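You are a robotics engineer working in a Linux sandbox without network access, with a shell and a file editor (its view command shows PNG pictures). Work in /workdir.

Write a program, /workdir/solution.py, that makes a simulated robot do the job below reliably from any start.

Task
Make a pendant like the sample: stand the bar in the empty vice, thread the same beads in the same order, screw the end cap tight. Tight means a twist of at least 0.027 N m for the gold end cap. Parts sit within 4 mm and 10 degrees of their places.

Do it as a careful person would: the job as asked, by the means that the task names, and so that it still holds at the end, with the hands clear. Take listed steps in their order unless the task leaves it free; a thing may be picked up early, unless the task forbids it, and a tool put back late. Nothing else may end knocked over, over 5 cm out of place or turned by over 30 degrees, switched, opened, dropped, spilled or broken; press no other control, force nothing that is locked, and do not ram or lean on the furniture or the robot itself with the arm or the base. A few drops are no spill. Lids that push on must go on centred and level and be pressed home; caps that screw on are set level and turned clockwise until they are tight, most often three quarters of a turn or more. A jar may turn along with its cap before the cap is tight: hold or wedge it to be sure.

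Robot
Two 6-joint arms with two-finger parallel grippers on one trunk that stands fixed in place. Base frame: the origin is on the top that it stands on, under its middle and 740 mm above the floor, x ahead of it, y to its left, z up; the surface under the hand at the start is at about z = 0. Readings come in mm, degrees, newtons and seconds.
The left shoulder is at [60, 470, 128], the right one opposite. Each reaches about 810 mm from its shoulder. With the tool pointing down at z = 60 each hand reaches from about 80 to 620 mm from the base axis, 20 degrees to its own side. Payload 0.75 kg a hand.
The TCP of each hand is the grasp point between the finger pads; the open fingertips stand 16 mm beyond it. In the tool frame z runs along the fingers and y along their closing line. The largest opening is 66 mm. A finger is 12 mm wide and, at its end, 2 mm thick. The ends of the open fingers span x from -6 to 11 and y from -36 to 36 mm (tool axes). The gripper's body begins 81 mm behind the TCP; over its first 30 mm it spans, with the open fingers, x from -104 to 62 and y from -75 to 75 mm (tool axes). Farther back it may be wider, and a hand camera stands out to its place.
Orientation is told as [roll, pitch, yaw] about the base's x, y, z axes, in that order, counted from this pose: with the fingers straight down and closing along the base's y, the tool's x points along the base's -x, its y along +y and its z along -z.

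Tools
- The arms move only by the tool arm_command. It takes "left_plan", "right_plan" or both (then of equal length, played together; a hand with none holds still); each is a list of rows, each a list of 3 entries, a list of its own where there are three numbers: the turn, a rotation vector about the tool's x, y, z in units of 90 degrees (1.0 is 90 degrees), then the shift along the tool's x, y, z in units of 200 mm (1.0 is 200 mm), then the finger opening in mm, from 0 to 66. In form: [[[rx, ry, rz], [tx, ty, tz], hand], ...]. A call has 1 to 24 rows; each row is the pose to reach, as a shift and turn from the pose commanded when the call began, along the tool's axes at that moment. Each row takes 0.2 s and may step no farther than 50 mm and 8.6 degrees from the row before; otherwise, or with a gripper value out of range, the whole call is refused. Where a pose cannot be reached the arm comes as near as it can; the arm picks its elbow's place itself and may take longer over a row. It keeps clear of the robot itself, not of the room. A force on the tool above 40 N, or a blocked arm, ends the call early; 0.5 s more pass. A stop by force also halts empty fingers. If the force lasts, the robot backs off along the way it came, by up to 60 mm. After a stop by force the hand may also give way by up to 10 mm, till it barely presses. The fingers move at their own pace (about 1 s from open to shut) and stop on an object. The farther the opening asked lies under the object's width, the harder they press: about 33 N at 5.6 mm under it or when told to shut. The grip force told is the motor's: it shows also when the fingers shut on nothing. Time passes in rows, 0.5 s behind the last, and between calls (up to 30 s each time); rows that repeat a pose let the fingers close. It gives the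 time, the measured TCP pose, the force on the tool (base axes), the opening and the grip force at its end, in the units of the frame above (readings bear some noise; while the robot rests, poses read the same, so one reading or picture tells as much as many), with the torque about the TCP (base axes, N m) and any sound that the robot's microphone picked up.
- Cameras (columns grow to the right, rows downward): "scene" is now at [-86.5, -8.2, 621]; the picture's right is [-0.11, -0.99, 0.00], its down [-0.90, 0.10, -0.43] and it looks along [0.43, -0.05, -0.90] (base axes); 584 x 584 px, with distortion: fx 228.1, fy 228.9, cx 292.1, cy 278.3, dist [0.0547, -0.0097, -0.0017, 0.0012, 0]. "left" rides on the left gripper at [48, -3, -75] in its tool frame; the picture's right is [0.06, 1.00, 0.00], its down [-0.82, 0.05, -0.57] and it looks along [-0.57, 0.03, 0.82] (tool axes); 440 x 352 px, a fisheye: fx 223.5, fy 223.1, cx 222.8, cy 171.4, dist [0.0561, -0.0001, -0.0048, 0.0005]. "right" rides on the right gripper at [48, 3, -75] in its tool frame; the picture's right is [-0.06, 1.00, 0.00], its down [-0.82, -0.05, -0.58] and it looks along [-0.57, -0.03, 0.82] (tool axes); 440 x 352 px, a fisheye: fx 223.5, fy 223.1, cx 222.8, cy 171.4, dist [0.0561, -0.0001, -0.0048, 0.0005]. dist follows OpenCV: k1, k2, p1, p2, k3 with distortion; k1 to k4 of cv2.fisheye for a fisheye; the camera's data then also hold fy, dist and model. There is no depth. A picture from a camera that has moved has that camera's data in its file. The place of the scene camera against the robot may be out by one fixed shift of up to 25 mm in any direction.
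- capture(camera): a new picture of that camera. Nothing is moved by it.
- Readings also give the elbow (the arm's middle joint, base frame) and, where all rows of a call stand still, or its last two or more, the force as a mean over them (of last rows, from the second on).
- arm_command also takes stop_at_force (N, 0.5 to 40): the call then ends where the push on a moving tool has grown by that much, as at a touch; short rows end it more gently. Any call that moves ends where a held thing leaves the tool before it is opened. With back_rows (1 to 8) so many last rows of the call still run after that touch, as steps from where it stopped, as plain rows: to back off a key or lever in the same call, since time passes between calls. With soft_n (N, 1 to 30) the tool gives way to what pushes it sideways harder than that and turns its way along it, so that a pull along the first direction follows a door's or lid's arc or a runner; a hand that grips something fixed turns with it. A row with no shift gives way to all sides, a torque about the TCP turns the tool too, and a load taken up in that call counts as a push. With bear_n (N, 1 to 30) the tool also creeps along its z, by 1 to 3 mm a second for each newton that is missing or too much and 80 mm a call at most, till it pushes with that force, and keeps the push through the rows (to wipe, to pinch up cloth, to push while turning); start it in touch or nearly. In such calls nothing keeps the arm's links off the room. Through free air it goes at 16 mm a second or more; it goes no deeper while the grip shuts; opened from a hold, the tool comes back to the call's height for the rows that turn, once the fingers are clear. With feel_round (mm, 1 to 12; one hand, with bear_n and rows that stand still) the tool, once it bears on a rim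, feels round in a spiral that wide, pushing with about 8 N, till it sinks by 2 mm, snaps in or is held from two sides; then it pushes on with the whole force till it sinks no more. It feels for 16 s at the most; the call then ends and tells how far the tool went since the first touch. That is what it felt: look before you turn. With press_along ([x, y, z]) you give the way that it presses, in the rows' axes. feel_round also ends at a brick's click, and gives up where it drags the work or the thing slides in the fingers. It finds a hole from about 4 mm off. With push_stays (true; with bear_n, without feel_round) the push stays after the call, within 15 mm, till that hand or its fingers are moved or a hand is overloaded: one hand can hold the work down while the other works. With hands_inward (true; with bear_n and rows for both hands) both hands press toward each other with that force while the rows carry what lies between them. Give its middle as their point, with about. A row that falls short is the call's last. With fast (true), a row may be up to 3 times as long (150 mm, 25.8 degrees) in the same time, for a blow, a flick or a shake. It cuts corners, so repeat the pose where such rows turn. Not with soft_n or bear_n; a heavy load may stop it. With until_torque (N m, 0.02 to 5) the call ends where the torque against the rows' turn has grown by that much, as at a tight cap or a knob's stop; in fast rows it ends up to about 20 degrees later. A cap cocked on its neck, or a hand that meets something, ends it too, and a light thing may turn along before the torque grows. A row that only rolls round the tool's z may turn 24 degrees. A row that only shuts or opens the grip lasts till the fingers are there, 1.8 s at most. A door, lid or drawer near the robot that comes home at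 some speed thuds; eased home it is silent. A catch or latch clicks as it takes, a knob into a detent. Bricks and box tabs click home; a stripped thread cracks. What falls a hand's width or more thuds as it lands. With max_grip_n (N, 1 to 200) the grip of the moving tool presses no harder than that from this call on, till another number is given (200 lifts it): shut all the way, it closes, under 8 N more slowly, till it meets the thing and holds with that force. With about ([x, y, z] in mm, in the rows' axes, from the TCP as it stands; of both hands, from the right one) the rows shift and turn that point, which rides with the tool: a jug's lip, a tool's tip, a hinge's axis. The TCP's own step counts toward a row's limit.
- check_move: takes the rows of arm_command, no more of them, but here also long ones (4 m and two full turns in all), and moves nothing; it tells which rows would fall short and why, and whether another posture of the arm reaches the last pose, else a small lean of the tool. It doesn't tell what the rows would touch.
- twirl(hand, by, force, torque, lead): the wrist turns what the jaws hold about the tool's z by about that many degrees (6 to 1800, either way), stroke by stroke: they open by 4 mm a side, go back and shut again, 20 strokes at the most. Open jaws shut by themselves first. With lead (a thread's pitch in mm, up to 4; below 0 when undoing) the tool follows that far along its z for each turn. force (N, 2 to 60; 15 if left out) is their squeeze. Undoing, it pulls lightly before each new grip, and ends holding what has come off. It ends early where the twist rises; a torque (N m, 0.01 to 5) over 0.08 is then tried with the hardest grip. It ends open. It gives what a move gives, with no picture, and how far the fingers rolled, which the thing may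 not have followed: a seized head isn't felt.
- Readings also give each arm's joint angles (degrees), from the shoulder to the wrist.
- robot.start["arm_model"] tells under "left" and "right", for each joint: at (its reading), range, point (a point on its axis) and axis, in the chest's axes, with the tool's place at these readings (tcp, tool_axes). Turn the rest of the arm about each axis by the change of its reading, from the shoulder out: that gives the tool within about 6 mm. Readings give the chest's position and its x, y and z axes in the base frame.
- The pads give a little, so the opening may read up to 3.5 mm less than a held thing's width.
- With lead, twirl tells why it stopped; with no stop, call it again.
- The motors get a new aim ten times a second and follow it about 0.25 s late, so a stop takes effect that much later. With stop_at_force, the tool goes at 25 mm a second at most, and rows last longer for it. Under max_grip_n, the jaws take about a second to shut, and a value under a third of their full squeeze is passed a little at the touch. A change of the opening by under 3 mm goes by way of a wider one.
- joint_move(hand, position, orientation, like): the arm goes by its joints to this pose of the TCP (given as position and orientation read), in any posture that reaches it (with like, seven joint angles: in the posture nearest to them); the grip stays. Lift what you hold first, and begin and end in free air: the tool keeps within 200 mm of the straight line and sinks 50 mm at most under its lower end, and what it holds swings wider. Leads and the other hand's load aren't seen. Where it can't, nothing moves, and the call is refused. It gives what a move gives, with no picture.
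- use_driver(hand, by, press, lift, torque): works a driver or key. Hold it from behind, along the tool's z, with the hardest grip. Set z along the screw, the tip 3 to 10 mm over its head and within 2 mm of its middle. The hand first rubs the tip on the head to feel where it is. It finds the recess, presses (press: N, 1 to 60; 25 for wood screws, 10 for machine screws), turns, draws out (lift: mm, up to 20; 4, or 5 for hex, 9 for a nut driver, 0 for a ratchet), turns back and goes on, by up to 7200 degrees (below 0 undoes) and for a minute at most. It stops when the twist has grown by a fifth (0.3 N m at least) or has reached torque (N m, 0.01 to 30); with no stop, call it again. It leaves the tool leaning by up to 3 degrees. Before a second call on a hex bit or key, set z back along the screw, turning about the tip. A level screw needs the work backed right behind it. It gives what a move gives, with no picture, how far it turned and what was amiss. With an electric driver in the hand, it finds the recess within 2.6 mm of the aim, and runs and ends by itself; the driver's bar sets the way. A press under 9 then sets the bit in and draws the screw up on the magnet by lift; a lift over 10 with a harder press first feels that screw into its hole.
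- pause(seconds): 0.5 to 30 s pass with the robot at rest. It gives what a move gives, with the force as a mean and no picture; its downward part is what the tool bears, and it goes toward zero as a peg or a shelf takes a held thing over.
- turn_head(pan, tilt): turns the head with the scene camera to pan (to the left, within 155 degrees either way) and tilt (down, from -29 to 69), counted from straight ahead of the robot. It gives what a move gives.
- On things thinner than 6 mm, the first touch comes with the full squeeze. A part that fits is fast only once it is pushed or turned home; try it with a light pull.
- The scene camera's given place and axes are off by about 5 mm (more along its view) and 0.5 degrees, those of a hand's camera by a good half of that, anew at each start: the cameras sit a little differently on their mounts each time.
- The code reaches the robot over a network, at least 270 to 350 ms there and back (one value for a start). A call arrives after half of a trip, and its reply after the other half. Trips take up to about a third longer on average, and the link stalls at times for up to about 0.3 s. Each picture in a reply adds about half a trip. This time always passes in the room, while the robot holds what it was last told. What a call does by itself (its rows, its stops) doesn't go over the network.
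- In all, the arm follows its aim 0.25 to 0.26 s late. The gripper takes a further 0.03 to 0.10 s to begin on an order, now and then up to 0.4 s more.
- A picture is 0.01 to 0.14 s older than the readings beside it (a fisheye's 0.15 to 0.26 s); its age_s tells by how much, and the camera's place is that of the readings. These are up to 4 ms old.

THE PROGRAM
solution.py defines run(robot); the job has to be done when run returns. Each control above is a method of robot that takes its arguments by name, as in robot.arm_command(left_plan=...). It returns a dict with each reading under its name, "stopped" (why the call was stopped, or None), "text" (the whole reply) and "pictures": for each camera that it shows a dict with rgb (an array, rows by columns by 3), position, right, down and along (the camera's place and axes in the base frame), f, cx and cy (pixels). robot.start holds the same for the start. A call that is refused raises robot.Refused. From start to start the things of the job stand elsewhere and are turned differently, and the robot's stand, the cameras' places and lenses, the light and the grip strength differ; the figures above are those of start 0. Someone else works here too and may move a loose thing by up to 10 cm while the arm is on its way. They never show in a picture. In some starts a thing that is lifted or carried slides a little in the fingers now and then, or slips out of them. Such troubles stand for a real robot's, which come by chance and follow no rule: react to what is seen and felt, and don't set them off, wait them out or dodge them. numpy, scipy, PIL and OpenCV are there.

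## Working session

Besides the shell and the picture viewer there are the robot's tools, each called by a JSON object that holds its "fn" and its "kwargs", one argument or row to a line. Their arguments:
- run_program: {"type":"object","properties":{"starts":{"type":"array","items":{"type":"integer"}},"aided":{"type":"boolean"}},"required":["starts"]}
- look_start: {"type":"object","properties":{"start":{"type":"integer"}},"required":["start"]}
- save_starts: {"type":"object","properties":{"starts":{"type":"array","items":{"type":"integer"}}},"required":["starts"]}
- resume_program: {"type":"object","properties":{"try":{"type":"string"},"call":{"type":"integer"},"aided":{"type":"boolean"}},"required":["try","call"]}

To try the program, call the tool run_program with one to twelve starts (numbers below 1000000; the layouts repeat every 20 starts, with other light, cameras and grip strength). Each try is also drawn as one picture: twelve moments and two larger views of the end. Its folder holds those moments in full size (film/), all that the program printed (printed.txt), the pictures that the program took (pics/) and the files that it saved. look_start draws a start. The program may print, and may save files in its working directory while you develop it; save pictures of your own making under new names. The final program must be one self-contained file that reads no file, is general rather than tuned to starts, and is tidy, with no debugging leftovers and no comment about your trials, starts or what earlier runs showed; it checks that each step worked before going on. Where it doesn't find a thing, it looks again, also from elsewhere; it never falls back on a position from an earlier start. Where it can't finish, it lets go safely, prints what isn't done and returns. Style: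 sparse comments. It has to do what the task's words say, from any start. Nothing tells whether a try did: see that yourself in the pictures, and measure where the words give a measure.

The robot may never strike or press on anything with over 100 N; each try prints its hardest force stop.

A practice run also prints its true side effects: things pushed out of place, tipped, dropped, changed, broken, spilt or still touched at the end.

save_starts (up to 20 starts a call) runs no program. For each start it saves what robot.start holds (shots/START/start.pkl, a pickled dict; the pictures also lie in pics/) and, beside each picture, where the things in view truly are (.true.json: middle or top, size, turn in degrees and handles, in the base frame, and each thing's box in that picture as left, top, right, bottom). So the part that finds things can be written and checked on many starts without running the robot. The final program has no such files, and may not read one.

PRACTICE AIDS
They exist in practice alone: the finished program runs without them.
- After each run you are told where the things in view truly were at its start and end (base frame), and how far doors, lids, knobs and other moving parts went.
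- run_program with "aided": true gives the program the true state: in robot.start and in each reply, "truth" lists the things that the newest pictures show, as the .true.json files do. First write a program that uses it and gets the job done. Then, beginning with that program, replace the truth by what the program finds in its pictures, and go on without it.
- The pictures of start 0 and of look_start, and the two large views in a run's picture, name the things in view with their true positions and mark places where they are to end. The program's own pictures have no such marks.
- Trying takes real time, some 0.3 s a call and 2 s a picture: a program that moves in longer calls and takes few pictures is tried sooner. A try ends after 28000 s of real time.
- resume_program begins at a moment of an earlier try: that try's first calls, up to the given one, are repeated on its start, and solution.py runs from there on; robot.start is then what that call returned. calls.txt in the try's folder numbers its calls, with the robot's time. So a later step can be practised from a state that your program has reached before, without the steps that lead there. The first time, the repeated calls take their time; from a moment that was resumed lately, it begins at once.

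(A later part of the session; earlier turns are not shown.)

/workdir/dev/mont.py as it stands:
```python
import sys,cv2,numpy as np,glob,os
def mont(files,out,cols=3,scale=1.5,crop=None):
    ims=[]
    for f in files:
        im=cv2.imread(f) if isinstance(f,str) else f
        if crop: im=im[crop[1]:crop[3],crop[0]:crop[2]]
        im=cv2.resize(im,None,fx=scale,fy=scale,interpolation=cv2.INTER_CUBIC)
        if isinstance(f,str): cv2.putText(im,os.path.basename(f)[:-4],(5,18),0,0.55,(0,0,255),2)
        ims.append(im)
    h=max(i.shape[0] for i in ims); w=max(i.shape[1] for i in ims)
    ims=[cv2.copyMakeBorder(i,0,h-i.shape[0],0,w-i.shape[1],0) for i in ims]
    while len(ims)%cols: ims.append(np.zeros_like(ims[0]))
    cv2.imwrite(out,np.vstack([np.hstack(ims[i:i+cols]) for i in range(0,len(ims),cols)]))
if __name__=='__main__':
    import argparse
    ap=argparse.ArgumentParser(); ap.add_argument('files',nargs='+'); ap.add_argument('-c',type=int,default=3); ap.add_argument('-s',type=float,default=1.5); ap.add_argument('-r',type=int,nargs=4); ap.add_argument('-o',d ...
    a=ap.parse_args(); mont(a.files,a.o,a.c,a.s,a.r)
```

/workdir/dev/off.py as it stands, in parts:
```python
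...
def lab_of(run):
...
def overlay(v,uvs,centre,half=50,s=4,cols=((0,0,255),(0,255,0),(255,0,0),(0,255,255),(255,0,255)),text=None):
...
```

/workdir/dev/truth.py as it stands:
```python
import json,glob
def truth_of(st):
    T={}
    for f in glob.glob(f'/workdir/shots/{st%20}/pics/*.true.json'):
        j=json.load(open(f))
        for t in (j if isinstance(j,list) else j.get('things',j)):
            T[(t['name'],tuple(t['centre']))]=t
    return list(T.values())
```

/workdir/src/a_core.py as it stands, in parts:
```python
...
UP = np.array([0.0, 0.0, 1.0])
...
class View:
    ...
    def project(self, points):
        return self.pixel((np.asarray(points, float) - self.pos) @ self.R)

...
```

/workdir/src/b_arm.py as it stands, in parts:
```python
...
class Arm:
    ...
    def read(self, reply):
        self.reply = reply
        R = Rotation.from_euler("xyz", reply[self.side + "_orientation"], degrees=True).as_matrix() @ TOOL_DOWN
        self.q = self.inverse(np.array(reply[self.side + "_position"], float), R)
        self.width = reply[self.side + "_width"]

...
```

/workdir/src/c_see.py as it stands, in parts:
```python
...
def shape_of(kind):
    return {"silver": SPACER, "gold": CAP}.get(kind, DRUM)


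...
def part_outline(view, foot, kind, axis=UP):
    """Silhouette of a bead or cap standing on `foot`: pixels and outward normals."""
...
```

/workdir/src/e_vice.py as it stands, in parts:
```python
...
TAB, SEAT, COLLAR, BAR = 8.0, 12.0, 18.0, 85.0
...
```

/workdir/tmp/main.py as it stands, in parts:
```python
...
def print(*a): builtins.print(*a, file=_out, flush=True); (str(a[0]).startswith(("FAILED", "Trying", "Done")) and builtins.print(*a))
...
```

{"fn": "run_program", "kwargs": {
  "starts": [42,54,56,50,43,45,47,48],
  "aided": true
}}

```text
start 42: the program ran to its end; ended at 4617 s after 2430 calls; force stops 0; side effects: none; picture: runs/032_start42/film.png
truly, at the start (base frame, mm): bead vice middle [293.0, 11.0, 24.0], turned 74.0 degrees; pendant bar middle [275.0, 86.0, 57.0], turned -179.0 degrees; silver spacer bead middle [159.0, 5.0, 16.0], turned 11.0 degrees; teal drum bead middle [188.0, -43.0, 18.0], turned -61.0 degrees; purple drum bead middle [206.0, -217.0, 6.0], turned 113.0 degrees; orange drum bead middle [367.0, 168.0, 6.0], turned -39.0 degrees; blue drum bead middle [323.0, -81.0, 7.0], turned -85.0 degrees; silver spacer bead middle [303.0, 103.0, 16.0], turned -148.0 degrees; gold end cap middle [111.0, 86.0, 6.0], turned 97.0 degrees; sample pendant middle [196.0, 147.0, 64.0], turned 91.0 degrees; beading board middle [236.0, 12.0, 13.0], turned 91.0 degrees; pink drum bead middle [238.0, -148.0, 18.0], turned 91.0 degrees; green drum bead middle [189.0, -105.0, 18.0], turned 91.0 degrees
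truly, at the end (base frame, mm): bead vice middle [293.0, 11.0, 24.0], turned 74.0 degrees; teal drum bead middle [292.0, 11.0, 56.0], turned -37.0 degrees; purple drum bead middle [292.0, 11.0, 67.0], turned 127.0 degrees; orange drum bead middle [290.0, 11.0, 77.0], turned -48.0 degrees; blue drum bead middle [290.0, 11.0, 88.0], turned -75.0 degrees; gold end cap middle [111.0, 86.0, 6.0], turned 97.0 degrees; sample pendant middle [196.0, 147.0, 64.0], turned 91.0 degrees; pink drum bead middle [238.0, -148.0, 18.0], turned 91.0 degrees; green drum bead middle [189.0, -105.0, 18.0], turned 91.0 degrees
Trying again: the silver bead is not on the rod
Trying again: the purple part does not go onto the rod
Trying again: the purple part does not go onto the rod
Trying again: the purple bead is not on the rod
Trying again: the silver bead is not on the rod
Trying again: the silver bead is not on the rod
FAILED ['run', 'run', 'persist', 'thread', 'fetch'] Trouble('the silver part cannot be picked up')

start 54: the program ran to its end; ended at 1691 s after 836 calls; force stops 3, the hardest at 48 N; side effects: none; picture: runs/032_start54/film.png
truly, at the start (base frame, mm): bead vice middle [303.0, -177.0, 12.0], turned -61.0 degrees; pendant bar middle [219.0, -17.0, 57.0], turned -180.0 degrees; silver spacer bead middle [118.0, -27.0, 16.0], turned 136.0 degrees; teal drum bead middle [59.0, -123.0, 6.0], turned -79.0 degrees; purple drum bead middle [232.0, -208.0, 18.0], turned 101.0 degrees; blue drum bead middle [300.0, -98.0, 6.0], turned -97.0 degrees; gold end cap middle [267.0, -235.0, 6.0], turned -115.0 degrees; pink drum bead middle [179.0, -250.0, 18.0], turned 90.0 degrees; green drum bead middle [131.0, -206.0, 18.0], turned 90.0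 degrees; beading board middle [179.0, -90.0, 13.0], turned 90.0 degrees
truly, at the end (base frame, mm): bead vice middle [349.0, -217.0, 12.0], turned -62.0 degrees; pendant bar middle [351.0, -217.0, 54.0], turned 118.0 degrees; silver spacer bead middle [351.0, -216.0, 86.0], turned -27.0 degrees; orange drum bead middle [352.0, -217.0, 65.0], turned -172.0 degrees; blue drum bead middle [352.0, -217.0, 76.0], turned -112.0 degrees; gold end cap middle [267.0, -235.0, 6.0], turned -115.0 degrees; pink drum bead middle [179.0, -250.0, 18.0], turned 90.0 degrees; green drum bead middle [131.0, -206.0, 18.0], turned 90.0 degrees; beading board middle [179.0, -90.0, 13.0], turned 90.0 degrees; sample pendant middle [140.0, 45.0, 64.0], turned 90.0 degrees
Trying again: stopped in row 5 (right hand): the force on the tool passed its limit at 46 N (the readings are from after the stop); the commanded pose is now the measured one
Trying again: stopped in row 5 (right hand): the force on the tool passed its limit at 47 N (the readings are from after the stop); the commanded pose is now the measured one
Trying again: stopped in row 5 (right hand): the force on the tool passed its limit at 48 N (the readings are from after the stop); the commanded pose is now the measured one
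FAILED ['run', 'run', 'persist', 'close', 'fetch'] Trouble('the gold part cannot be picked up')

start 56: the program ran to its end; ended at 185 s after 68 calls; force stops 0; side effects: none; picture: runs/032_start56/film.png
truly, at the start (base frame, mm): bead vice middle [97.0, -336.0, 18.0], turned -109.0 degrees; pendant bar middle [198.0, -43.0, 57.0], turned -180.0 degrees; silver spacer bead middle [361.0, -97.0, 4.0], turned -64.0 degrees; teal drum bead middle [324.0, -209.0, 6.0], turned -154.0 degrees; purple drum bead middle [381.0, -244.0, 6.0], turned 133.0 degrees; orange drum bead middle [303.0, -142.0, 6.0], turned 144.0 degrees; blue drum bead middle [13.0, -150.0, 6.0], turned -106.0 degrees; silver spacer bead middle [286.0, 117.0, 4.0], turned -63.0 degrees; gold end cap middle [223.0, 158.0, 6.0], turned -9.0 degrees; pink drum bead middle [159.0, -276.0, 18.0], turned 90.0 degrees; green drum bead middle [111.0, -232.0, 18.0], turned 90.0 degrees; beading board middle [158.0, -116.0, 13.0], turned 90.0 degrees
truly, at the end (base frame, mm): bead vice middle [97.0, -336.0, 18.0], turned -109.0 degrees; pendant bar middle [198.0, -43.0, 57.0], turned -180.0 degrees; teal drum bead middle [324.0, -209.0, 6.0], turned -154.0 degrees; purple drum bead middle [381.0, -244.0, 6.0], turned 133.0 degrees; orange drum bead middle [303.0, -142.0, 6.0], turned 144.0 degrees; blue drum bead middle [13.0, -150.0, 6.0], turned -106.0 degrees; gold end cap middle [223.0, 158.0, 6.0], turned -9.0 degrees; pink drum bead middle [159.0, -276.0, 18.0], turned 90.0 degrees; green drum bead middle [111.0, -232.0, 18.0], turned 90.0 degrees; beading board middle [158.0, -116.0, 13.0], turned 90.0 degrees
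FAILED ['run', 'run', 'persist', 'stand_bar', 'level_vice', 'cheapest'] Trouble('there is no way to take hold of the vice')

start 50: the program ran to its end; ended at 1773 s after 1230 calls; force stops 0; side effects: none; picture: runs/032_start50/film.png
truly, at the start (base frame, mm): bead vice middle [376.0, 142.0, 12.0], turned 43.0 degrees; pendant bar middle [269.0, 133.0, 57.0], turned 180.0 degrees; silver spacer bead middle [387.0, 79.0, 4.0], turned 177.0 degrees; teal drum bead middle [162.0, -201.0, 6.0], turned -72.0 degrees; purple drum bead middle [187.0, 43.0, 18.0], turned -33.0 degrees; orange drum bead middle [84.0, -5.0, 6.0], turned 170.0 degrees; blue drum bead middle [324.0, -63.0, 6.0], turned -152.0 degrees; silver spacer bead middle [48.0, -131.0, 4.0], turned 162.0 degrees; gold end cap middle [197.0, -106.0, 18.0], turned -103.0 degrees; pink drum bead middle [229.0, -100.0, 18.0], turned 90.0 degrees; sample pendant middle [190.0, 195.0, 64.0], turned 90.0 degrees; green drum bead middle [181.0, -56.0, 18.0], turned 90.0 degrees; beading board middle [229.0, 60.0, 13.0], turned 90.0 degrees
truly, at the end (base frame, mm): bead vice middle [377.0, 142.0, 12.0], turned 41.0 degrees; pendant bar middle [377.0, 141.0, 54.0], turned -141.0 degrees; teal drum bead middle [377.0, 141.0, 43.0], turned -76.0 degrees; purple drum bead middle [377.0, 141.0, 54.0], turned -16.0 degrees; orange drum bead middle [377.0, 141.0, 65.0], turned -129.0 degrees; blue drum bead middle [377.0, 141.0, 76.0], turned -89.0 degrees; silver spacer bead middle [377.0, 141.0, 86.0], turned 159.0 degrees; gold end cap middle [377.0, 141.0, 97.0], turned -71.0 degrees; sample pendant middle [190.0, 195.0, 64.0], turned 90.0 degrees; pink drum bead middle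 [229.0, -100.0, 18.0], turned 90.0 degrees; green drum bead middle [181.0, -56.0, 18.0], turned 90.0 degrees; beading board middle [229.0, 60.0, 13.0], turned 90.0 degrees
Done: the cap took a twist of 0.032 N m.

start 43: the program ran to its end; ended at 2202 s after 1563 calls; force stops 0; side effects: none; picture: runs/032_start43/film.png
truly, at the start (base frame, mm): bead vice middle [174.0, 138.0, 24.0], turned 159.0 degrees; pendant bar middle [269.0, 183.0, 57.0], turned 180.0 degrees; silver spacer bead middle [189.0, 34.0, 16.0], turned -152.0 degrees; teal drum bead middle [199.0, -79.0, 18.0], turned -141.0 degrees; purple drum bead middle [293.0, 110.0, 18.0], turned 83.0 degrees; orange drum bead middle [272.0, -125.0, 6.0], turned -6.0 degrees; blue drum bead middle [439.0, -38.0, 6.0], turned 114.0 degrees; silver spacer bead middle [404.0, -9.0, 4.0], turned -177.0 degrees; gold end cap middle [261.0, 124.0, 18.0], turned 104.0 degrees; pink drum bead middle [229.0, -50.0, 18.0], turned 90.0 degrees; green drum bead middle [181.0, -6.0, 18.0], turned 90.0 degrees; sample pendant middle [190.0, 245.0, 64.0], turned 90.0 degrees; beading board middle [229.0, 110.0, 13.0], turned 90.0 degrees
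truly, at the end (base frame, mm): bead vice middle [175.0, 137.0, 24.0], turned 154.0 degrees; silver spacer bead middle [175.0, 137.0, 46.0], turned -157.0 degrees; teal drum bead middle [174.0, 137.0, 55.0], turned -139.0 degrees; purple drum bead middle [174.0, 137.0, 66.0], turned 62.0 degrees; orange drum bead middle [174.0, 136.0, 77.0], turned -15.0 degrees; blue drum bead middle [174.0, 136.0, 88.0], turned 123.0 degrees; silver spacer bead middle [174.0, 136.0, 98.0], turned -149.0 degrees; gold end cap middle [175.0, 136.0, 109.0], turned 88.0 degrees; sample pendant middle [190.0, 245.0, 64.0], turned 90.0 degrees; beading board middle [229.0, 110.0, 13.0], turned 90.0 degrees; pink drum bead middle [229.0, -50.0, 18.0], turned 90.0 degrees
Done: the cap took a twist of 0.034 N m.

start 45: the program ran to its end; ended at 1896 s after 1354 calls; force stops 0; side effects: none; picture: runs/032_start45/film.png
truly, at the start (base frame, mm): bead vice middle [170.0, -50.0, 24.0], turned 1.0 degrees; pendant bar middle [219.0, 83.0, 57.0], turned 180.0 degrees; silver spacer bead middle [15.0, -138.0, 4.0], turned -62.0 degrees; teal drum bead middle [139.0, 270.0, 6.0], turned -138.0 degrees; purple drum bead middle [363.0, -63.0, 6.0], turned 116.0 degrees; orange drum bead middle [344.0, 119.0, 6.0], turned 45.0 degrees; blue drum bead middle [244.0, 174.0, 18.0], turned 115.0 degrees; silver spacer bead middle [295.0, 17.0, 4.0], turned 38.0 degrees; gold end cap middle [169.0, -120.0, 18.0], turned 110.0 degrees; beading board middle [179.0, 10.0, 13.0], turned 90.0 degrees; pink drum bead middle [179.0, -150.0, 18.0], turned 90.0 degrees; sample pendant middle [140.0, 145.0, 64.0], turned 90.0 degrees; green drum bead middle [131.0, -106.0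, 18.0], turned 90.0 degrees
truly, at the end (base frame, mm): bead vice middle [169.0, -51.0, 24.0], turned -3.0 degrees; pendant bar middle [169.0, -51.0, 66.0], turned 176.0 degrees; silver spacer bead middle [169.0, -51.0, 98.0], turned -168.0 degrees; teal drum bead middle [170.0, -51.0, 55.0], turned -140.0 degrees; purple drum bead middle [169.0, -51.0, 66.0], turned 124.0 degrees; orange drum bead middle [169.0, -51.0, 77.0], turned 2.0 degrees; blue drum bead middle [169.0, -51.0, 88.0], turned 84.0 degrees; silver spacer bead middle [169.0, -51.0, 46.0], turned 32.0 degrees; gold end cap middle [169.0, -51.0, 109.0], turned -121.0 degrees; pink drum bead middle [179.0, -150.0, 18.0], turned 90.0 degrees; sample pendant middle [140.0, 145.0, 64.0], turned 90.0 degrees; green drum bead middle [131.0, -106.0, 18.0], turned 90.0 degrees
Done: the cap took a twist of 0.035 N m.

start 47: the program ran to its end; ended at 1725 s after 1147 calls; force stops 0; side effects: none; picture: runs/032_start47/film.png
truly, at the start (base frame, mm): bead vice middle [279.0, 274.0, 18.0], turned 68.0 degrees; pendant bar middle [256.0, 131.0, 57.0], turned -180.0 degrees; silver spacer bead middle [282.0, -173.0, 4.0], turned 133.0 degrees; teal drum bead middle [359.0, 146.0, 6.0], turned -115.0 degrees; purple drum bead middle [235.0, 163.0, 18.0], turned 22.0 degrees; orange drum bead middle [439.0, -82.0, 6.0], turned 111.0 degrees; blue drum bead middle [65.0, -71.0, 6.0], turned 37.0 degrees; silver spacer bead middle [326.0, 8.0, 4.0], turned 140.0 degrees; gold end cap middle [285.0, -91.0, 18.0], turned -70.0 degrees; pink drum bead middle [218.0, -102.0, 18.0], turned 90.0 degrees; sample pendant middle [177.0, 193.0, 64.0], turned 90.0 degrees; green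 drum bead middle [169.0, -59.0, 18.0], turned 90.0 degrees; beading board middle [217.0, 58.0, 13.0], turned 90.0 degrees
truly, at the end (base frame, mm): bead vice middle [281.0, 285.0, 12.0], turned 61.0 degrees; pendant bar middle [281.0, 284.0, 54.0], turned -121.0 degrees; teal drum bead middle [280.0, 284.0, 43.0], turned -126.0 degrees; purple drum bead middle [281.0, 284.0, 54.0], turned 24.0 degrees; orange drum bead middle [280.0, 285.0, 65.0], turned 160.0 degrees; blue drum bead middle [280.0, 285.0, 76.0], turned 55.0 degrees; silver spacer bead middle [280.0, 285.0, 86.0], turned 101.0 degrees; gold end cap middle [281.0, 285.0, 97.0], turned -65.0 degrees; sample pendant middle [177.0, 193.0, 64.0], turned 90.0 degrees; pink drum bead middle [218.0, -102.0, 18.0], turned 90.0 degrees; green drum bead middle [170.0, -59.0, 18.0], turned 90.0 degrees; beading board middle [217.0, 58.0, 13.0], turned 90.0 degrees
Done: the cap took a twist of 0.058 N m.

start 48: the program ran to its end; ended at 3108 s after 2346 calls; force stops 0; side effects: none; picture: runs/032_start48/film.png
truly, at the start (base frame, mm): bead vice middle [215.0, -40.0, 24.0], turned 124.0 degrees; pendant bar middle [219.0, 33.0, 57.0], turned 180.0 degrees; silver spacer bead middle [297.0, -230.0, 4.0], turned 172.0 degrees; teal drum bead middle [207.0, 204.0, 6.0], turned 20.0 degrees; purple drum bead middle [301.0, -139.0, 6.0], turned 25.0 degrees; orange drum bead middle [294.0, -191.0, 6.0], turned -133.0 degrees; blue drum bead middle [46.0, -209.0, 6.0], turned 120.0 degrees; silver spacer bead middle [232.0, 81.0, 16.0], turned -39.0 degrees; gold end cap middle [367.0, 95.0, 6.0], turned 170.0 degrees; beading board middle [179.0, -40.0, 13.0], turned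 90.0 degrees; sample pendant middle [140.0, 95.0, 64.0], turned 90.0 degrees; green drum bead middle [131.0, -156.0, 18.0], turned 90.0 degrees; pink drum bead middle [179.0, -200.0, 18.0], turned 90.0 degrees
truly, at the end (base frame, mm): bead vice middle [215.0, -39.0, 24.0], turned 103.0 degrees; silver spacer bead middle [215.0, -39.0, 98.0], turned 175.0 degrees; teal drum bead middle [215.0, -39.0, 55.0], turned -65.0 degrees; purple drum bead middle [215.0, -39.0, 66.0], turned -33.0 degrees; orange drum bead middle [215.0, -39.0, 77.0], turned 122.0 degrees; blue drum bead middle [215.0, -39.0, 88.0], turned -68.0 degrees; gold end cap middle [215.0, -39.0, 109.0], turned 120.0 degrees; pink drum bead middle [179.0, -200.0, 18.0], turned 90.0 degrees; green drum bead middle [131.0, -156.0, 18.0], turned 90.0 degrees; sample pendant middle [140.0, 95.0, 64.0], turned 90.0 degrees
Done: the cap took a twist of 0.080 N m.
```

```bash
cd /workdir; cat > dev/tw.py <<'EOF'
import sys,pickle,numpy as np
np.set_printoptions(precision=3,suppress=True,linewidth=200)
for run in sys.argv[1:]:
    N=pickle.load(open(f'/workdir/runs/{run}/log.pkl','rb'))['notes']
    R=[n for n in N if n['what']=='roll']
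    seg=[];cur=[]
    for n in R:
        if abs(n['by'])>7.5 or n['by']==4 or n['by']<0:
            if cur: seg.append(cur); cur=[]
        else: cur.append(n)
    if cur: seg.append(cur)
    print(run)
    for s in seg:
        b=[n['t'] for n in s if n['by']>5]; c=[n['t'] for n in s if n['by']<5]
        print('  ','open' if s[0]['w']>20 else 'grip',round(s[0]['q']),round(s[-1]['q']),'stride',len(b),np.round(np.mean(b),3) if b else '',np.round(np.std(b),3) if b else '','creep',len(c),np.round(np.mean(c),3) if c else '',np.round(np.std(c),3) if c else '', 'thirds',np.array([np.mean(x) for x in np.array_split(b,3)]) if len(b)>5 else '')
    g=[s for s in seg if s[0]['w']<20][-1]
    print('   last',[(round(n['q'],1),round(n['t'],2)) for n in g[-24:]].__repr__().replace('np.float64','').replace('(','').replace(')',''))
EOF
python3 dev/tw.py 032_start50 032_start43 032_start45 032_start47 032_start48; grep -h "stroke\|idle\|followed\|caught" runs/032_start50/out.txt runs/032_start48/out.txt | cut -c1-150
```

```text
032_start50
   open -148 -128 stride 0   creep 30 0.111 0.024 thirds 
   grip -145 131 stride 34 0.118 0.023 creep 65 0.122 0.023 thirds [0.113 0.127 0.114]
   grip -145 128 stride 38 0.107 0.021 creep 20 0.117 0.021 thirds [0.111 0.102 0.11 ]
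   grip -146 130 stride 36 0.117 0.023 creep 43 0.118 0.026 thirds [0.115 0.113 0.122]
   grip -145 132 stride 36 0.118 0.023 creep 47 0.119 0.021 thirds [0.111 0.122 0.122]
   grip -145 134 stride 38 0.121 0.019 creep 29 0.113 0.021 thirds [0.119 0.124 0.119]
   grip -146 -130 stride 1 0.146 0.0 creep 22 0.145 0.021 thirds 
   open -141 -121 stride 0   creep 30 0.115 0.024 thirds 
   last [-146.1, 0.15, -145.3, 0.12, -144.5, 0.18, -143.7, 0.14, -143.1, 0.11, -142.3, 0.13, -141.7, 0.16, -140.9, 0.13, -140.3, 0.14, -139.7, 0.13, -138.8, 0.12, -138.1, 0.17, -137.4, 0.13, -137.1, 0.16, -136.1, 0.13, -135.7, 0.13, -134.4, 0.15, -134.0, 0.14, -133.4, 0.15, -132.5, 0.16, -132.0, 0.18, -131.4, 0.16, -130.5, 0.18]
032_start43
   open -141 -121 stride 0   creep 30 0.096 0.038 thirds 
   grip -137 136 stride 36 0.091 0.026 creep 41 0.107 0.032 thirds [0.091 0.098 0.083]
   grip -138 135 stride 30 0.093 0.032 creep 101 0.108 0.035 thirds [0.098 0.085 0.096]
   grip -139 135 stride 4 0.116 0.034 creep 361 0.112 0.034 thirds 
   grip -139 135 stride 37 0.09 0.029 creep 31 0.104 0.03 thirds [0.104 0.078 0.087]
   grip -138 141 stride 40 0.086 0.025 creep 8 0.084 0.014 thirds [0.085 0.086 0.086]
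   grip -139 -82 stride 8 0.092 0.012 creep 11 0.135 0.023 thirds [0.084 0.09  0.105]
   open -93 -73 stride 0   creep 30 0.103 0.031 thirds 
   last [-138.8, 0.07, -131.8, 0.1, -124.8, 0.08, -117.6, 0.09, -110.9, 0.1, -103.8, 0.09, -96.9, 0.09, -89.7, 0.12, -89.2, 0.15, -88.3, 0.14, -87.8, 0.15, -86.7, 0.09, -86.3, 0.16, -86.0, 0.16, -84.7, 0.1, -84.4, 0.15, -83.6, 0.12, -82.8, 0.11, -82.4, 0.15]
032_start45
   open -151 -131 stride 0   creep 30 0.097 0.028 thirds 
   grip -148 -30 stride 10 0.117 0.031 creep 78 0.116 0.024 thirds [0.111 0.113 0.131]
   open -40 -20 stride 0   creep 30 0.102 0.025 thirds 
   grip -148 128 stride 38 0.105 0.025 creep 24 0.097 0.017 thirds [0.113 0.101 0.102]
   grip -148 130 stride 40 0.096 0.019 creep 6 0.078 0.009 thirds [0.096 0.099 0.093]
   grip -148 130 stride 38 0.107 0.021 creep 28 0.098 0.028 thirds [0.112 0.103 0.105]
   grip -148 128 stride 39 0.098 0.022 creep 14 0.093 0.02 thirds [0.096 0.107 0.091]
   grip -148 39 stride 16 0.118 0.022 creep 117 0.118 0.026 thirds [0.111 0.115 0.128]
   open 29 49 stride 0   creep 30 0.103 0.022 thirds 
   last [16.5, 0.1, 17.2, 0.12, 17.8, 0.12, 18.6, 0.13, 19.7, 0.07, 26.5, 0.15, 27.4, 0.09, 28.2, 0.16, 28.8, 0.12, 29.3, 0.15, 30.0, 0.14, 30.7, 0.14, 31.7, 0.11, 32.0, 0.12, 32.7, 0.14, 33.2, 0.11, 34.3, 0.1, 35.1, 0.15, 35.6, 0.14, 36.2, 0.14, 37.2, 0.15, 37.8, 0.18, 38.3, 0.16, 39.0, 0.16]
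032_start47
   open -148 -127 stride 0   creep 30 0.109 0.034 thirds 
   grip -146 135 stride 37 0.112 0.028 creep 40 0.114 0.032 thirds [0.095 0.121 0.122]
   grip -145 135 stride 34 0.125 0.027 creep 71 0.113 0.034 thirds [0.126 0.126 0.123]
   grip -146 134 stride 37 0.115 0.031 creep 39 0.107 0.032 thirds [0.097 0.127 0.124]
   grip -145 135 stride 40 0.098 0.028 creep 11 0.099 0.018 thirds [0.083 0.108 0.104]
   grip -145 -137 stride 1 0.182 0.0 creep 12 0.147 0.029 thirds 
   open -147 -126 stride 0   creep 30 0.122 0.037 thirds 
   grip -146 149 stride 39 0.125 0.034 creep 40 0.123 0.038 thirds [0.134 0.135 0.106]
   grip -146 -132 stride 2 0.135 0.005 creep 10 0.182 0.036 thirds 
   open -142 -122 stride 0   creep 30 0.127 0.036 thirds 
   last [-145.8, 0.13, -138.5, 0.14, -138.0, 0.24, -137.0, 0.13, -136.3, 0.16, -135.4, 0.17, -134.9, 0.22, -134.5, 0.22, -133.7, 0.15, -133.2, 0.19, -132.3, 0.14, -131.8, 0.2]
032_start48
   open -143 -123 stride 0   creep 30 0.087 0.016 thirds 
   grip -140 153 stride 31 0.091 0.024 creep 119 0.102 0.019 thirds [0.086 0.093 0.096]
   grip -140 153 stride 7 0.09 0.014 creep 359 0.104 0.019 thirds [0.091 0.083 0.094]
   grip -140 154 stride 21 0.097 0.017 creep 219 0.104 0.021 thirds [0.094 0.087 0.111]
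   grip -140 153 stride 9 0.101 0.029 creep 339 0.104 0.021 thirds [0.097 0.084 0.121]
   grip -140 153 stride 2 0.098 0.009 creep 409 0.113 0.024 thirds 
   grip -140 -133 stride 1 0.167 0.0 creep 10 0.172 0.019 thirds 
   open -143 -123 stride 0   creep 30 0.095 0.018 thirds 
   last [-140.1, 0.17, -139.4, 0.18, -138.6, 0.15, -138.0, 0.16, -137.3, 0.19, -136.6, 0.21, -135.7, 0.17, -135.1, 0.16, -134.4, 0.15, -133.7, 0.2, -133.2, 0.16]
  followed 0.8 [4.23 4.32 0.17]
  caught True [380 137 105] y-80 t1
  idle -138 0.111 [378 136  12] y44 t0
  stroke 697 -153 1.8 [-1.9  1.2  0. ] [378 136  99] y-80 t0 [378 136  12] y43 t0
  stroke 807 -153 1.7 [-4.1  4.   0. ] [376 139  99] y-11 t3 [378 136  12] y43 t0
  stroke 878 -153 1.8 [ 0.2 -1.5  0. ] [380 134  99] y74 t2 [379 136  12] y43 t0
  stroke 974 -153 1.7 [ 0.8 -1.8  0. ] [380 133  98] y155 t2 [379 136  12] y42 t0
  stroke 1073 -153 1.7 [-0.4  0.1  0. ] [379 135  98] y-130 t0 [379 136  12] y42 t0
  stroke 1159 -153 1.7 [-0.4 -0.2  0. ] [379 135  97] y-53 t0 [379 136  12] y42 t0
  idle -130 0.115 [379 136  12] y42 t0
  followed 1.1 [2.26 1.34 1.74]
  caught True [224 -36 116] y144 t2
  idle -132 0.087 [223 -38  24] y124 t0
  stroke 686 -147 1.4 [0.6 4.  0. ] [223 -38 111] y144 t0 [223 -38  24] y124 t0
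  stroke 854 -147 1.5 [0.8 4.  0. ] [223 -37 111] y-148 t1 [223 -38  24] y123 t0
  stroke 1232 -147 1.4 [1.6 4.9 0. ] [224 -37 110] y-88 t2 [222 -38  24] y120 t0
  stroke 1486 -147 1.6 [2.8 4.5 0. ] [225 -37 110] y-28 t2 [223 -38  24] y117 t0
  stroke 1853 -147 1.8 [2.4 2.9 0. ] [225 -38 110] y31 t2 [222 -39  24] y115 t0
  stroke 2277 -147 1.7 [-4.   2.1  0. ] [219 -38 109] y124 t3 [223 -37  24] y105 t0
  idle -133 0.095 [223 -37  24] y105 t0
```

```bash
cd /workdir; cut -c1-175 runs/032_start42/out.txt | grep -v "push\|grip thread" | head -120
```

```text
parts [('green', 224), ('gold', 197), ('teal', 196), ('orange', 174), ('pink', 166), ('purple', 124), ('blue', 122), ('silver', 114), ('silver', 90)] vice [293.56  12.4   35.6
sample 1.92 [ 0.75 -0.5   0.  ]
The sample, from the vice up: silver, teal, purple, orange, blue, silver
vice 17 [294.19  12.95  35.5   73.98   0.    -0.  ] [294  13  24] y74 t0
bar plan left -90 lean 10
  grip stand_bar/take_bar 2.0 20.1
vice 20 [293.9   12.56  35.42  74.33   0.    -0.  ] [294  13  24] y74 t0
  seen 22 [ 8.42 -0.3  39.63] swivel 3 twist 2 1.2 yaw 72 [307   1  87] y-106 t17 [293.9  12.6  35.4  74.3]
  peck 76 -7.5 [ 4.3 -8.8  0.5] 3.5>3.4 0.1>1.4 -1.1>0.3 -2.3>0.1 -3.5>-0.5 -4.7>-0.5
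  seen 24 [ 9.65 -0.3  39.  ] swivel 11 twist 12 1.2 yaw 64 [312   0  85] y-114 t20 [293.6  13.3  35.1  74.1]
  peck 93 0 [ 5.3 -1.2 -0.3] 11.0>3.8 14.0>7.7 3.5>4.2 3.0>1.5 0.3>0.3 -0.9>0.3 -2.1>0.3
  seen 26 [ 9.54 -0.3  39.36] swivel 14 twist 11 1.7 yaw 75 [306   1  88] y-105 t16 [293.6  13.5  35.   74.3]
  peck 120 0.6 [4.1 0.  3.1] 0.9>1.9 -0.3>-0.2 -1.5>-0.2 -2.7>-1.3 -3.9>-2.6 -5.1>-2.8 -6.3>-3.1
  slide 1.5 [295  13  66] y-107 t2
stations {'left': (0, -60), 'right': (6, -195)}
  rod 30 [-0.3  0.1 73. ] 0.93 [294  12  66] y-107 t0
examine 32 l (-75, 0, 0) silver True [159.6   6.7  16. ] up 1.54 [160   6  16] y11 t0 [303 105  16] y-148 t0
  peck 36 [ 1.2 -0.1] out -0.6 rod [-0.1  0.  73. ] 0.9 load [ 3.   0.1 13. ] 0.8
  peck 39 [1.7 0.1] out -0.7 rod [-0.1 -0.1 73. ] 0.9 load [ 3.   0.1 13. ] 0.7
  peck 42 [ 1.2 -0.5] out -0.5 rod [-0.5  0.  73. ] 0.9 load [ 3.1  0.1 13. ] 0.7
  peck 45 [ 0.8 -0. ] IN  5.5 rod [-0.3  0.1 73. ] 0.9 load [ 3.1  0.1 13. ] 0.7
  threaded False 0.57 [-0.2  0.6  0. ] [294  13  46] y8 t0 [303 105  16] y-148 t0
Trying again: the silver bead is not on the rod
  threaded True 0.78 [-0.4  0.4  0. ] [294  13  46] y8 t0 [303 105  16] y-148 t0
examine 55 l (-75, 0, 0) teal True [189.2 -41.   17.5] up 1.83 [189 -42  18] y-61 t0
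  peck 59 [ 1.7 -0.6] out 0.4 rod [-0.1  0.2 73.5] 0.8 load [ 3.9  0.  10.9] 1.6
  peck 62 [-1.1  0.4] IN  6.5 rod [-0.3  0.3 73. ] 1.0 load [ 4.5 -0.1 10.9] 1.6
  threaded True 1.73 [-0.1 -1.1  0. ] [294  11  56] y-40 t0
examine 68 r (60, 0, 0) purple True [ 208.4 -215.6    5.5] up 2.82 [ 209 -215    6] y113 t0
  peck 72 [-0.2 -1.4] out 1.0 rod [-0.3 -1.  73.5] 0.4 load [ 1.3 -0.3 11.9] 1.8
  peck 75 [0.5 0.7] out 1.2 rod [ 0.1 -1.  73.5] 0.5 load [ 1.3 -0.3 11.9] 1.9
  peck 78 [-0.2  1. ] out 1.0 rod [-0.3 -0.7 73.5] 0.5 load [ 1.3 -0.2 11.9] 1.9
  peck 81 [-0.9 -2.8] out 0.7 rod [-0.3 -0.7 73. ] 0.5 load [ 1.3 -0.2 11.9] 1.8
  peck 84 [ 0.5 -1.4] out 1.0 rod [-0.1 -0.6 73.5] 0.6 load [ 1.3 -0.2 11.9] 1.8
  peck 87 [-0.6  0.2] out 0.4 rod [-0.1 -0.7 73. ] 0.4 load [ 1.3 -0.2 11.9] 1.8
  peck 90 [ 0.  -2.2] out 0.7 rod [ 0.2 -0.9 73. ] 0.4 load [ 1.3 -0.2 11.9] 1.8
  peck 93 [1.1 0.8] out 1.2 rod [-0.3 -0.8 73.5] 0.6 load [ 1.3 -0.2 11.9] 1.8
  peck 96 [0.4 0. ] out 1.2 rod [ 0.1 -0.7 73.5] 0.6 load [ 1.3 -0.2 11.9] 1.8
  peck 99 [-0.9 -0.2] out 0.5 rod [ 0.  -0.4 73. ] 0.6 load [ 1.3 -0.3 11.9] 1.8
  peck 102 [0.6 0.5] out 1.1 rod [-0.1 -0.4 73.5] 0.5 load [ 1.3 -0.2 11.9] 1.9
  peck 105 [ 0.8 -0.4] out 1.2 rod [ 0.1 -0.4 73.5] 0.5 load [ 1.3 -0.2 11.9] 1.9
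  peck 108 [-1.2 -0. ] out 0.7 rod [-0.1 -0.3 73. ] 0.5 load [ 1.3 -0.2 11.9] 1.8
  peck 111 [ 1.9 -0.8] out 0.8 rod [-0.2 -0.1 73. ] 0.6 load [ 1.3 -0.2 11.9] 1.8
  peck 114 [-1.1  1.1] out 1.4 rod [-0.3 -0.1 73.5] 0.6 load [ 1.3 -0.2 11.9] 1.8
  peck 117 [-0.7 -0.1] out 0.6 rod [ 0.1 -0.2 73. ] 0.6 load [ 1.3 -0.2 11.9] 1.8
Trying again: the purple part does not go onto the rod
  down purple [397. -18.   6.] -1
  threaded False 0.88 [ 0.8 -0.6  0. ] [399 -21   6] y118 t0
examine 123 r (60, 0, 0) purple True [399.1 -20.8   5.5] up 2.87 [399 -21   6] y118 t0
  peck 127 [-1.1 -0.2] out 1.4 rod [-0.3 -0.4 73. ] 0.5 load [ 0.6 -0.4 12.3] 1.8
  peck 130 [1.6 0.6] out 1.2 rod [-0.2 -0.4 73. ] 0.4 load [ 0.7 -0.3 12.3] 1.7
  peck 133 [0.3 0.4] out 1.1 rod [-0.1 -0.5 73. ] 0.5 load [ 0.8 -0.3 12.3] 1.7
  peck 136 [-1.7 -2.5] out 1.3 rod [-0.3 -0.4 73. ] 0.5 load [ 0.6 -0.3 12.3] 1.7
  peck 139 [ 1.5 -0.5] out 3.3 rod [-0.4 -0.1 73.5] 0.5 load [ 0.6 -0.3 12.3] 1.7
  peck 142 [-1.3 -0.9] out 1.0 rod [-0.3 -0.3 73. ] 0.6 load [ 0.7 -0.3 12.3] 1.7
  peck 145 [-0.   3.2] out 1.5 rod [-0.3 -0.2 73.5] 0.6 load [ 0.7 -0.3 12.3] 1.7
  peck 148 [-2.7 -1.2] out 1.6 rod [ 0.1 -0.4 73.5] 0.6 load [ 0.7 -0.3 12.3] 1.7
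  peck 151 [-2.6  0.1] out 1.1 rod [-0.1 -0.3 73. ] 0.5 load [ 0.7 -0.3 12.3] 1.7
  peck 154 [-0.5  1.3] out -0.0 rod [-0.2 -0.2 73. ] 0.7 load [ 1.4 -0.3 12.3] 1.8
  peck 157 [-1.2 -0.4] out 0.6 rod [-0.3 -0.3 73.5] 0.6 load [ 1.4 -0.3 12.3] 1.8
  peck 160 [ 0.4 -2.1] out 3.5 rod [ 0.  -0.3 73. ] 0.5 load [ 1.4 -0.3 12.3] 1.8
  peck 163 [0.4 2.2] out 0.5 rod [-0.2 -0.4 73.5] 0.5 load [ 1.4 -0.3 12.3] 1.8
  peck 166 [ 3.9 -0.6] out 0.4 rod [-0.1 -0.5 73.5] 0.6 load [ 1.4 -0.3 12.3] 1.8
  peck 169 [-1.6  2.1] out -0.0 rod [-0.1 -0.4 73. ] 0.6 load [ 1.4 -0.3 12.3] 1.8
  peck 172 [ 2.3 -0.6] out 1.1 rod [-0.4 -0.6 74. ] 0.5 load [ 1.4 -0.3 12.3] 1.8
Trying again: the purple part does not go onto the rod
  down purple [401. -20.   6.] -1
  threaded False 0.86 [ 0.8 -0.6  0. ] [400 -21   6] y119 t0
examine 178 r (60, 0, 0) purple True [400.3 -20.4   5.5] up 2.96 [400 -21   6] y119 t0
  peck 182 [2.5 0.5] out 1.2 rod [-0.5 -0.4 73. ] 0.5 load [ 2.2 -0.2 12.5] 1.7
  peck 185 [ 0.1 -0.9] out 1.3 rod [-0.2 -0.2 73. ] 0.6 load [ 2.1 -0.3 12.5] 1.7
  peck 188 [1.6 0.5] out 1.9 rod [ 0.  -0.4 73.5] 0.5 load [ 2.  -0.3 12.5] 1.7
  peck 191 [2.2 0.9] out 1.6 rod [-0.1 -0.4 73.5] 0.6 load [ 2.  -0.3 12.5] 1.7
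  peck 194 [-2.7 -1.3] out 0.9 rod [ 0.1 -0.6 73. ] 0.6 load [ 2.  -0.3 12.5] 1.7
  peck 197 [-3.4 -0.4] out 0.8 rod [-0.1 -0.4 73. ] 0.5 load [ 2.  -0.3 12.5] 1.7
  peck 200 [4.  4.4] out 1.9 rod [-0.1 -0.4 73.5] 0.5 load [ 2.  -0.3 12.5] 1.7
  peck 203 [ 4.2 -3.6] out 1.6 rod [ 0.  -0.4 73.5] 0.6 load [ 2.  -0.3 12.5] 1.7
  peck 206 [-4.3  3. ] IN  5.1 rod [ 0.1 -0.3 73. ] 0.5 load [ 2.  -0.3 12.5] 1.7
  threaded False 0.73 [-0.4 -0.4  0. ] [328  -4   6] y-100 t0
Trying again: the purple bead is not on the rod
  threaded False 0.93 [-0.1 -0.2  0. ] [328  -4   6] y-100 t0
sought purple [('green', 224, [191.0, -103.0, 18.0]), ('pink', 166, [240.0, -147.0, 18.0]), ('blue', 99, [325.0, -79.0, 6.0]), ('purple', 73, [329.0, -4.0, 6.0]), ('gold', 47,
examine 220 r (165, 24, -2.5) purple True [326.6  -4.2   5.5] up 2.22 [328  -4   6] y-100 t0
  down purple [ 79. 178.   6.] 23
examine 222 l (-90, 0, 0) purple False [ 74.2 180.7   5.5] up 0.03 [128 265   6] y148 t0
sought purple [('green', 199, [191.0, -103.0, 18.0]), ('blue', 197, [325.0, -78.0, 6.0]), ('gold', 184, [112.0, 85.0, 6.0]), ('pink', 178, [240.0, -146.0, 18.0]), ('orange', 1
examine 246 l (-75, 0, 0) purple True [128.3 264.8   5.5] up 2.6 [128 265   6] y148 t0
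  peck 250 [-1.8  0.3] IN  7.3 rod [-3.9  1.3 73. ] 0.9 load [ 3.3  0.  11.9] 1.8
  threaded True 2.02 [ 0.8 -0.4  0. ] [295  12  67] y125 t0
examine 256 l (-45, 0, 0) orange True [367.4 171.3   5.5] up 2.24 [366 171   6] y-39 t0
  peck 260 [-1.5 -0.4] IN  8.5 rod [ 0.2  0.2 72.5] 0.6 load [ 2.7  0.  12.1] 1.6
  threaded True 1.94 [0.1 0.5 0. ] [294  13  78] y-52 t0
examine 266 r (-180, 24, -2.5) blue True [324.9 -79.1   7. ] 10 2.33 [324 -79   7] y-85 t90
examine 268 r (190, 37, -2.5) blue True [323.9 -79.2   5.5] up 2.18 [324 -79   7] y-85 t90
examine 270 r (-180, 24, -2.5) blue True [324.6 -78.8   7. ] 10 2.35 [324 -79   7] y-85 t90
examine 272 r (190, 37, -2.5) blue True [323.7 -79.1   5.5] up 2.09 [324 -79   7] y-85 t90
examine 274 r (-180, 24, -2.5) blue True [323.6 -78.8   5.5] up 2.31 [324 -79   7] y-85 t90
  down blue [ 120. -179.    6.] 24
examine 276 r (75, 0, 0) blue True [ 118.  -182.2    7. ] 80 2.05 [ 118 -182    7] y168 t90
examine 278 l (260, 37, 0) blue True [ 119.1 -180.5    7. ] 80 2.68 [ 118 -182    7] y168 t90
  !! 1598 arm_command None ['left hand out of reach, approached as far as the arm can: row 4 (row 4: joint 5 at its end (1 is at the shoulder); short by 8.0 mm and 2.0 degrees
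  down blue [401. 179.   6.] -31
examine 280 l (-45, 0, 0) blue True [401.4 178.2   5.5] up 3.02 [400 178   6] y-64 t180
  peck 284 [-0.2  0.5] IN  3.6 rod [-0.2  0.4 73. ] 0.7 load [ 4.4 -0.1 12. ] 1.8
  threaded True 2.21 [ 2.2 -0.2  0. ] [296  13  88] y-82 t178
examine 290 l (-150, 24, 0) silver True [303.9 105.   16. ] up 1.34 [294  13  46] y9 t2 [303 105  16] y-148 t0
  down silver [  80. -179.    4.] 23
examine 292 r (90, 0, 0) silver True [  78.6 -181.7    4. ] up 1.08 [294  13  46] y9 t2 [  80 -181    4] y-85 t0
  peck 296 [-5.   1.8] IN  7.3 rod [ 2.4 -1.2 73. ] 0.5 load [ 0.9 -0.6 13.1] 1.1
  threaded False 1.12 [ 0.9 -0.9  0. ] [294  13  46] y9 t0 [ 386 -122    4] y50 t180
Trying again: the silver bead is not on the rod
  threaded False 0.95 [ 0.9 -1.1  0. ] [294  13  46] y9 t0 [ 386 -122    4] y50 t180
sought silver [('green', 199, [191.0, -103.0, 18.0]), ('pink', 178, [240.0, -146.0, 18.0]), ('silver', 74, [385.0, -122.0, 4.0]), ('gold', 49, [111.0, 85.0, 6.0])]
examine 310 r (45, 0, 0) silver True [ 385.9 -122.3    4. ] up 1.52 [294  13  46] y9 t0 [ 386 -122    4] y50 t180
  peck 314 [-3.7  1.2] out 1.6 rod [-0.5 -0.2 73.5] 0.6 load [ 0.8 -0.6 13.3] 1.2
  peck 317 [-3.7  3.5] IN  10.1 rod [ 0.2 -0.4 73.5] 0.4 load [ 0.8 -0.6 13.3] 1.2
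  !! 1811 arm_command None ['heard: thud'] thread/release
  threaded False 1.0 [-1.9 -1.4  0. ] [293  13  46] y9 t3
Trying again: the silver bead is not on the rod
  threaded False 1.0 [-1.8 -1.1  0. ] [293  13  46] y9 t3
```

```bash
cd /workdir; cat > tmp/t8.py <<'EOF'
exec(open('/workdir/dev/off.py').read())
run=sys.argv[1]; pics=[int(a) for a in sys.argv[2:]]
arms,views,conv=lab_of(run)
N=pickle.load(open(f'/workdir/runs/{run}/log.pkl','rb'))['notes']
ims=[]
for k in pics:
    rod=[n for n in N if n['what']=='rod' and n['pic']==k][0]; ld=[n for n in N if n['what']=='load' and n['pic']==k][0]
    for v in views[k-3:k]:
        p,R=v.tool; mid=p+R@ld['point']; ax=R@ld['axes'][:,2]
        uv,_=part_outline(v,mid-ax*shape_of(ld['kind'])[1]/2,ld['kind'],ax)
        foot=rod['vice'][:3]-UP*SEAT
        ims.append(overlay(v,[uv[::2],v.project(np.array([rod['tip'],foot+(rod['tip']-foot)*.7])),v.project(mid+ax*shape_of(ld['kind'])[1]/2)],(v.project(mid)+v.project(rod['tip']))/2,half=70,s=3,text=f'{k} q {v.q.round()}'))
    print(k,[ (t['name'][:6],(conv(t['centre'])-(mid if t['name'].startswith(ld['kind']) else rod['vice'][:3])).round(1),t['tilt']) for t in v.truth if t['name'].startswith((ld['kind'],'bead vice','pendant'))])
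mont(ims,'/workdir/tmp/m.png',3,1)
EOF
python3 tmp/t8.py 032_start42 62 75 139
```

```text
62 [('bead v', array([ -0.1,   0.3, -10.8]), 0), ('pendan', array([-0.1, -0.7, 31.2]), 0), ('teal d', array([ 0.8, -1.8, -1.5]), 0)]
75 [('bead v', array([  0.2,   1.4, -10.9]), 0), ('pendan', array([ 0.2,  0.4, 31.1]), 0), ('purple', array([0.6, 1.1, 0.7]), 1)]
139 [('bead v', array([  0.3,   1.3, -10.8]), 0), ('pendan', array([ 0.3,  1.3, 31.2]), 0), ('purple', array([1.3, 1.7, 1.2]), 1)]
```

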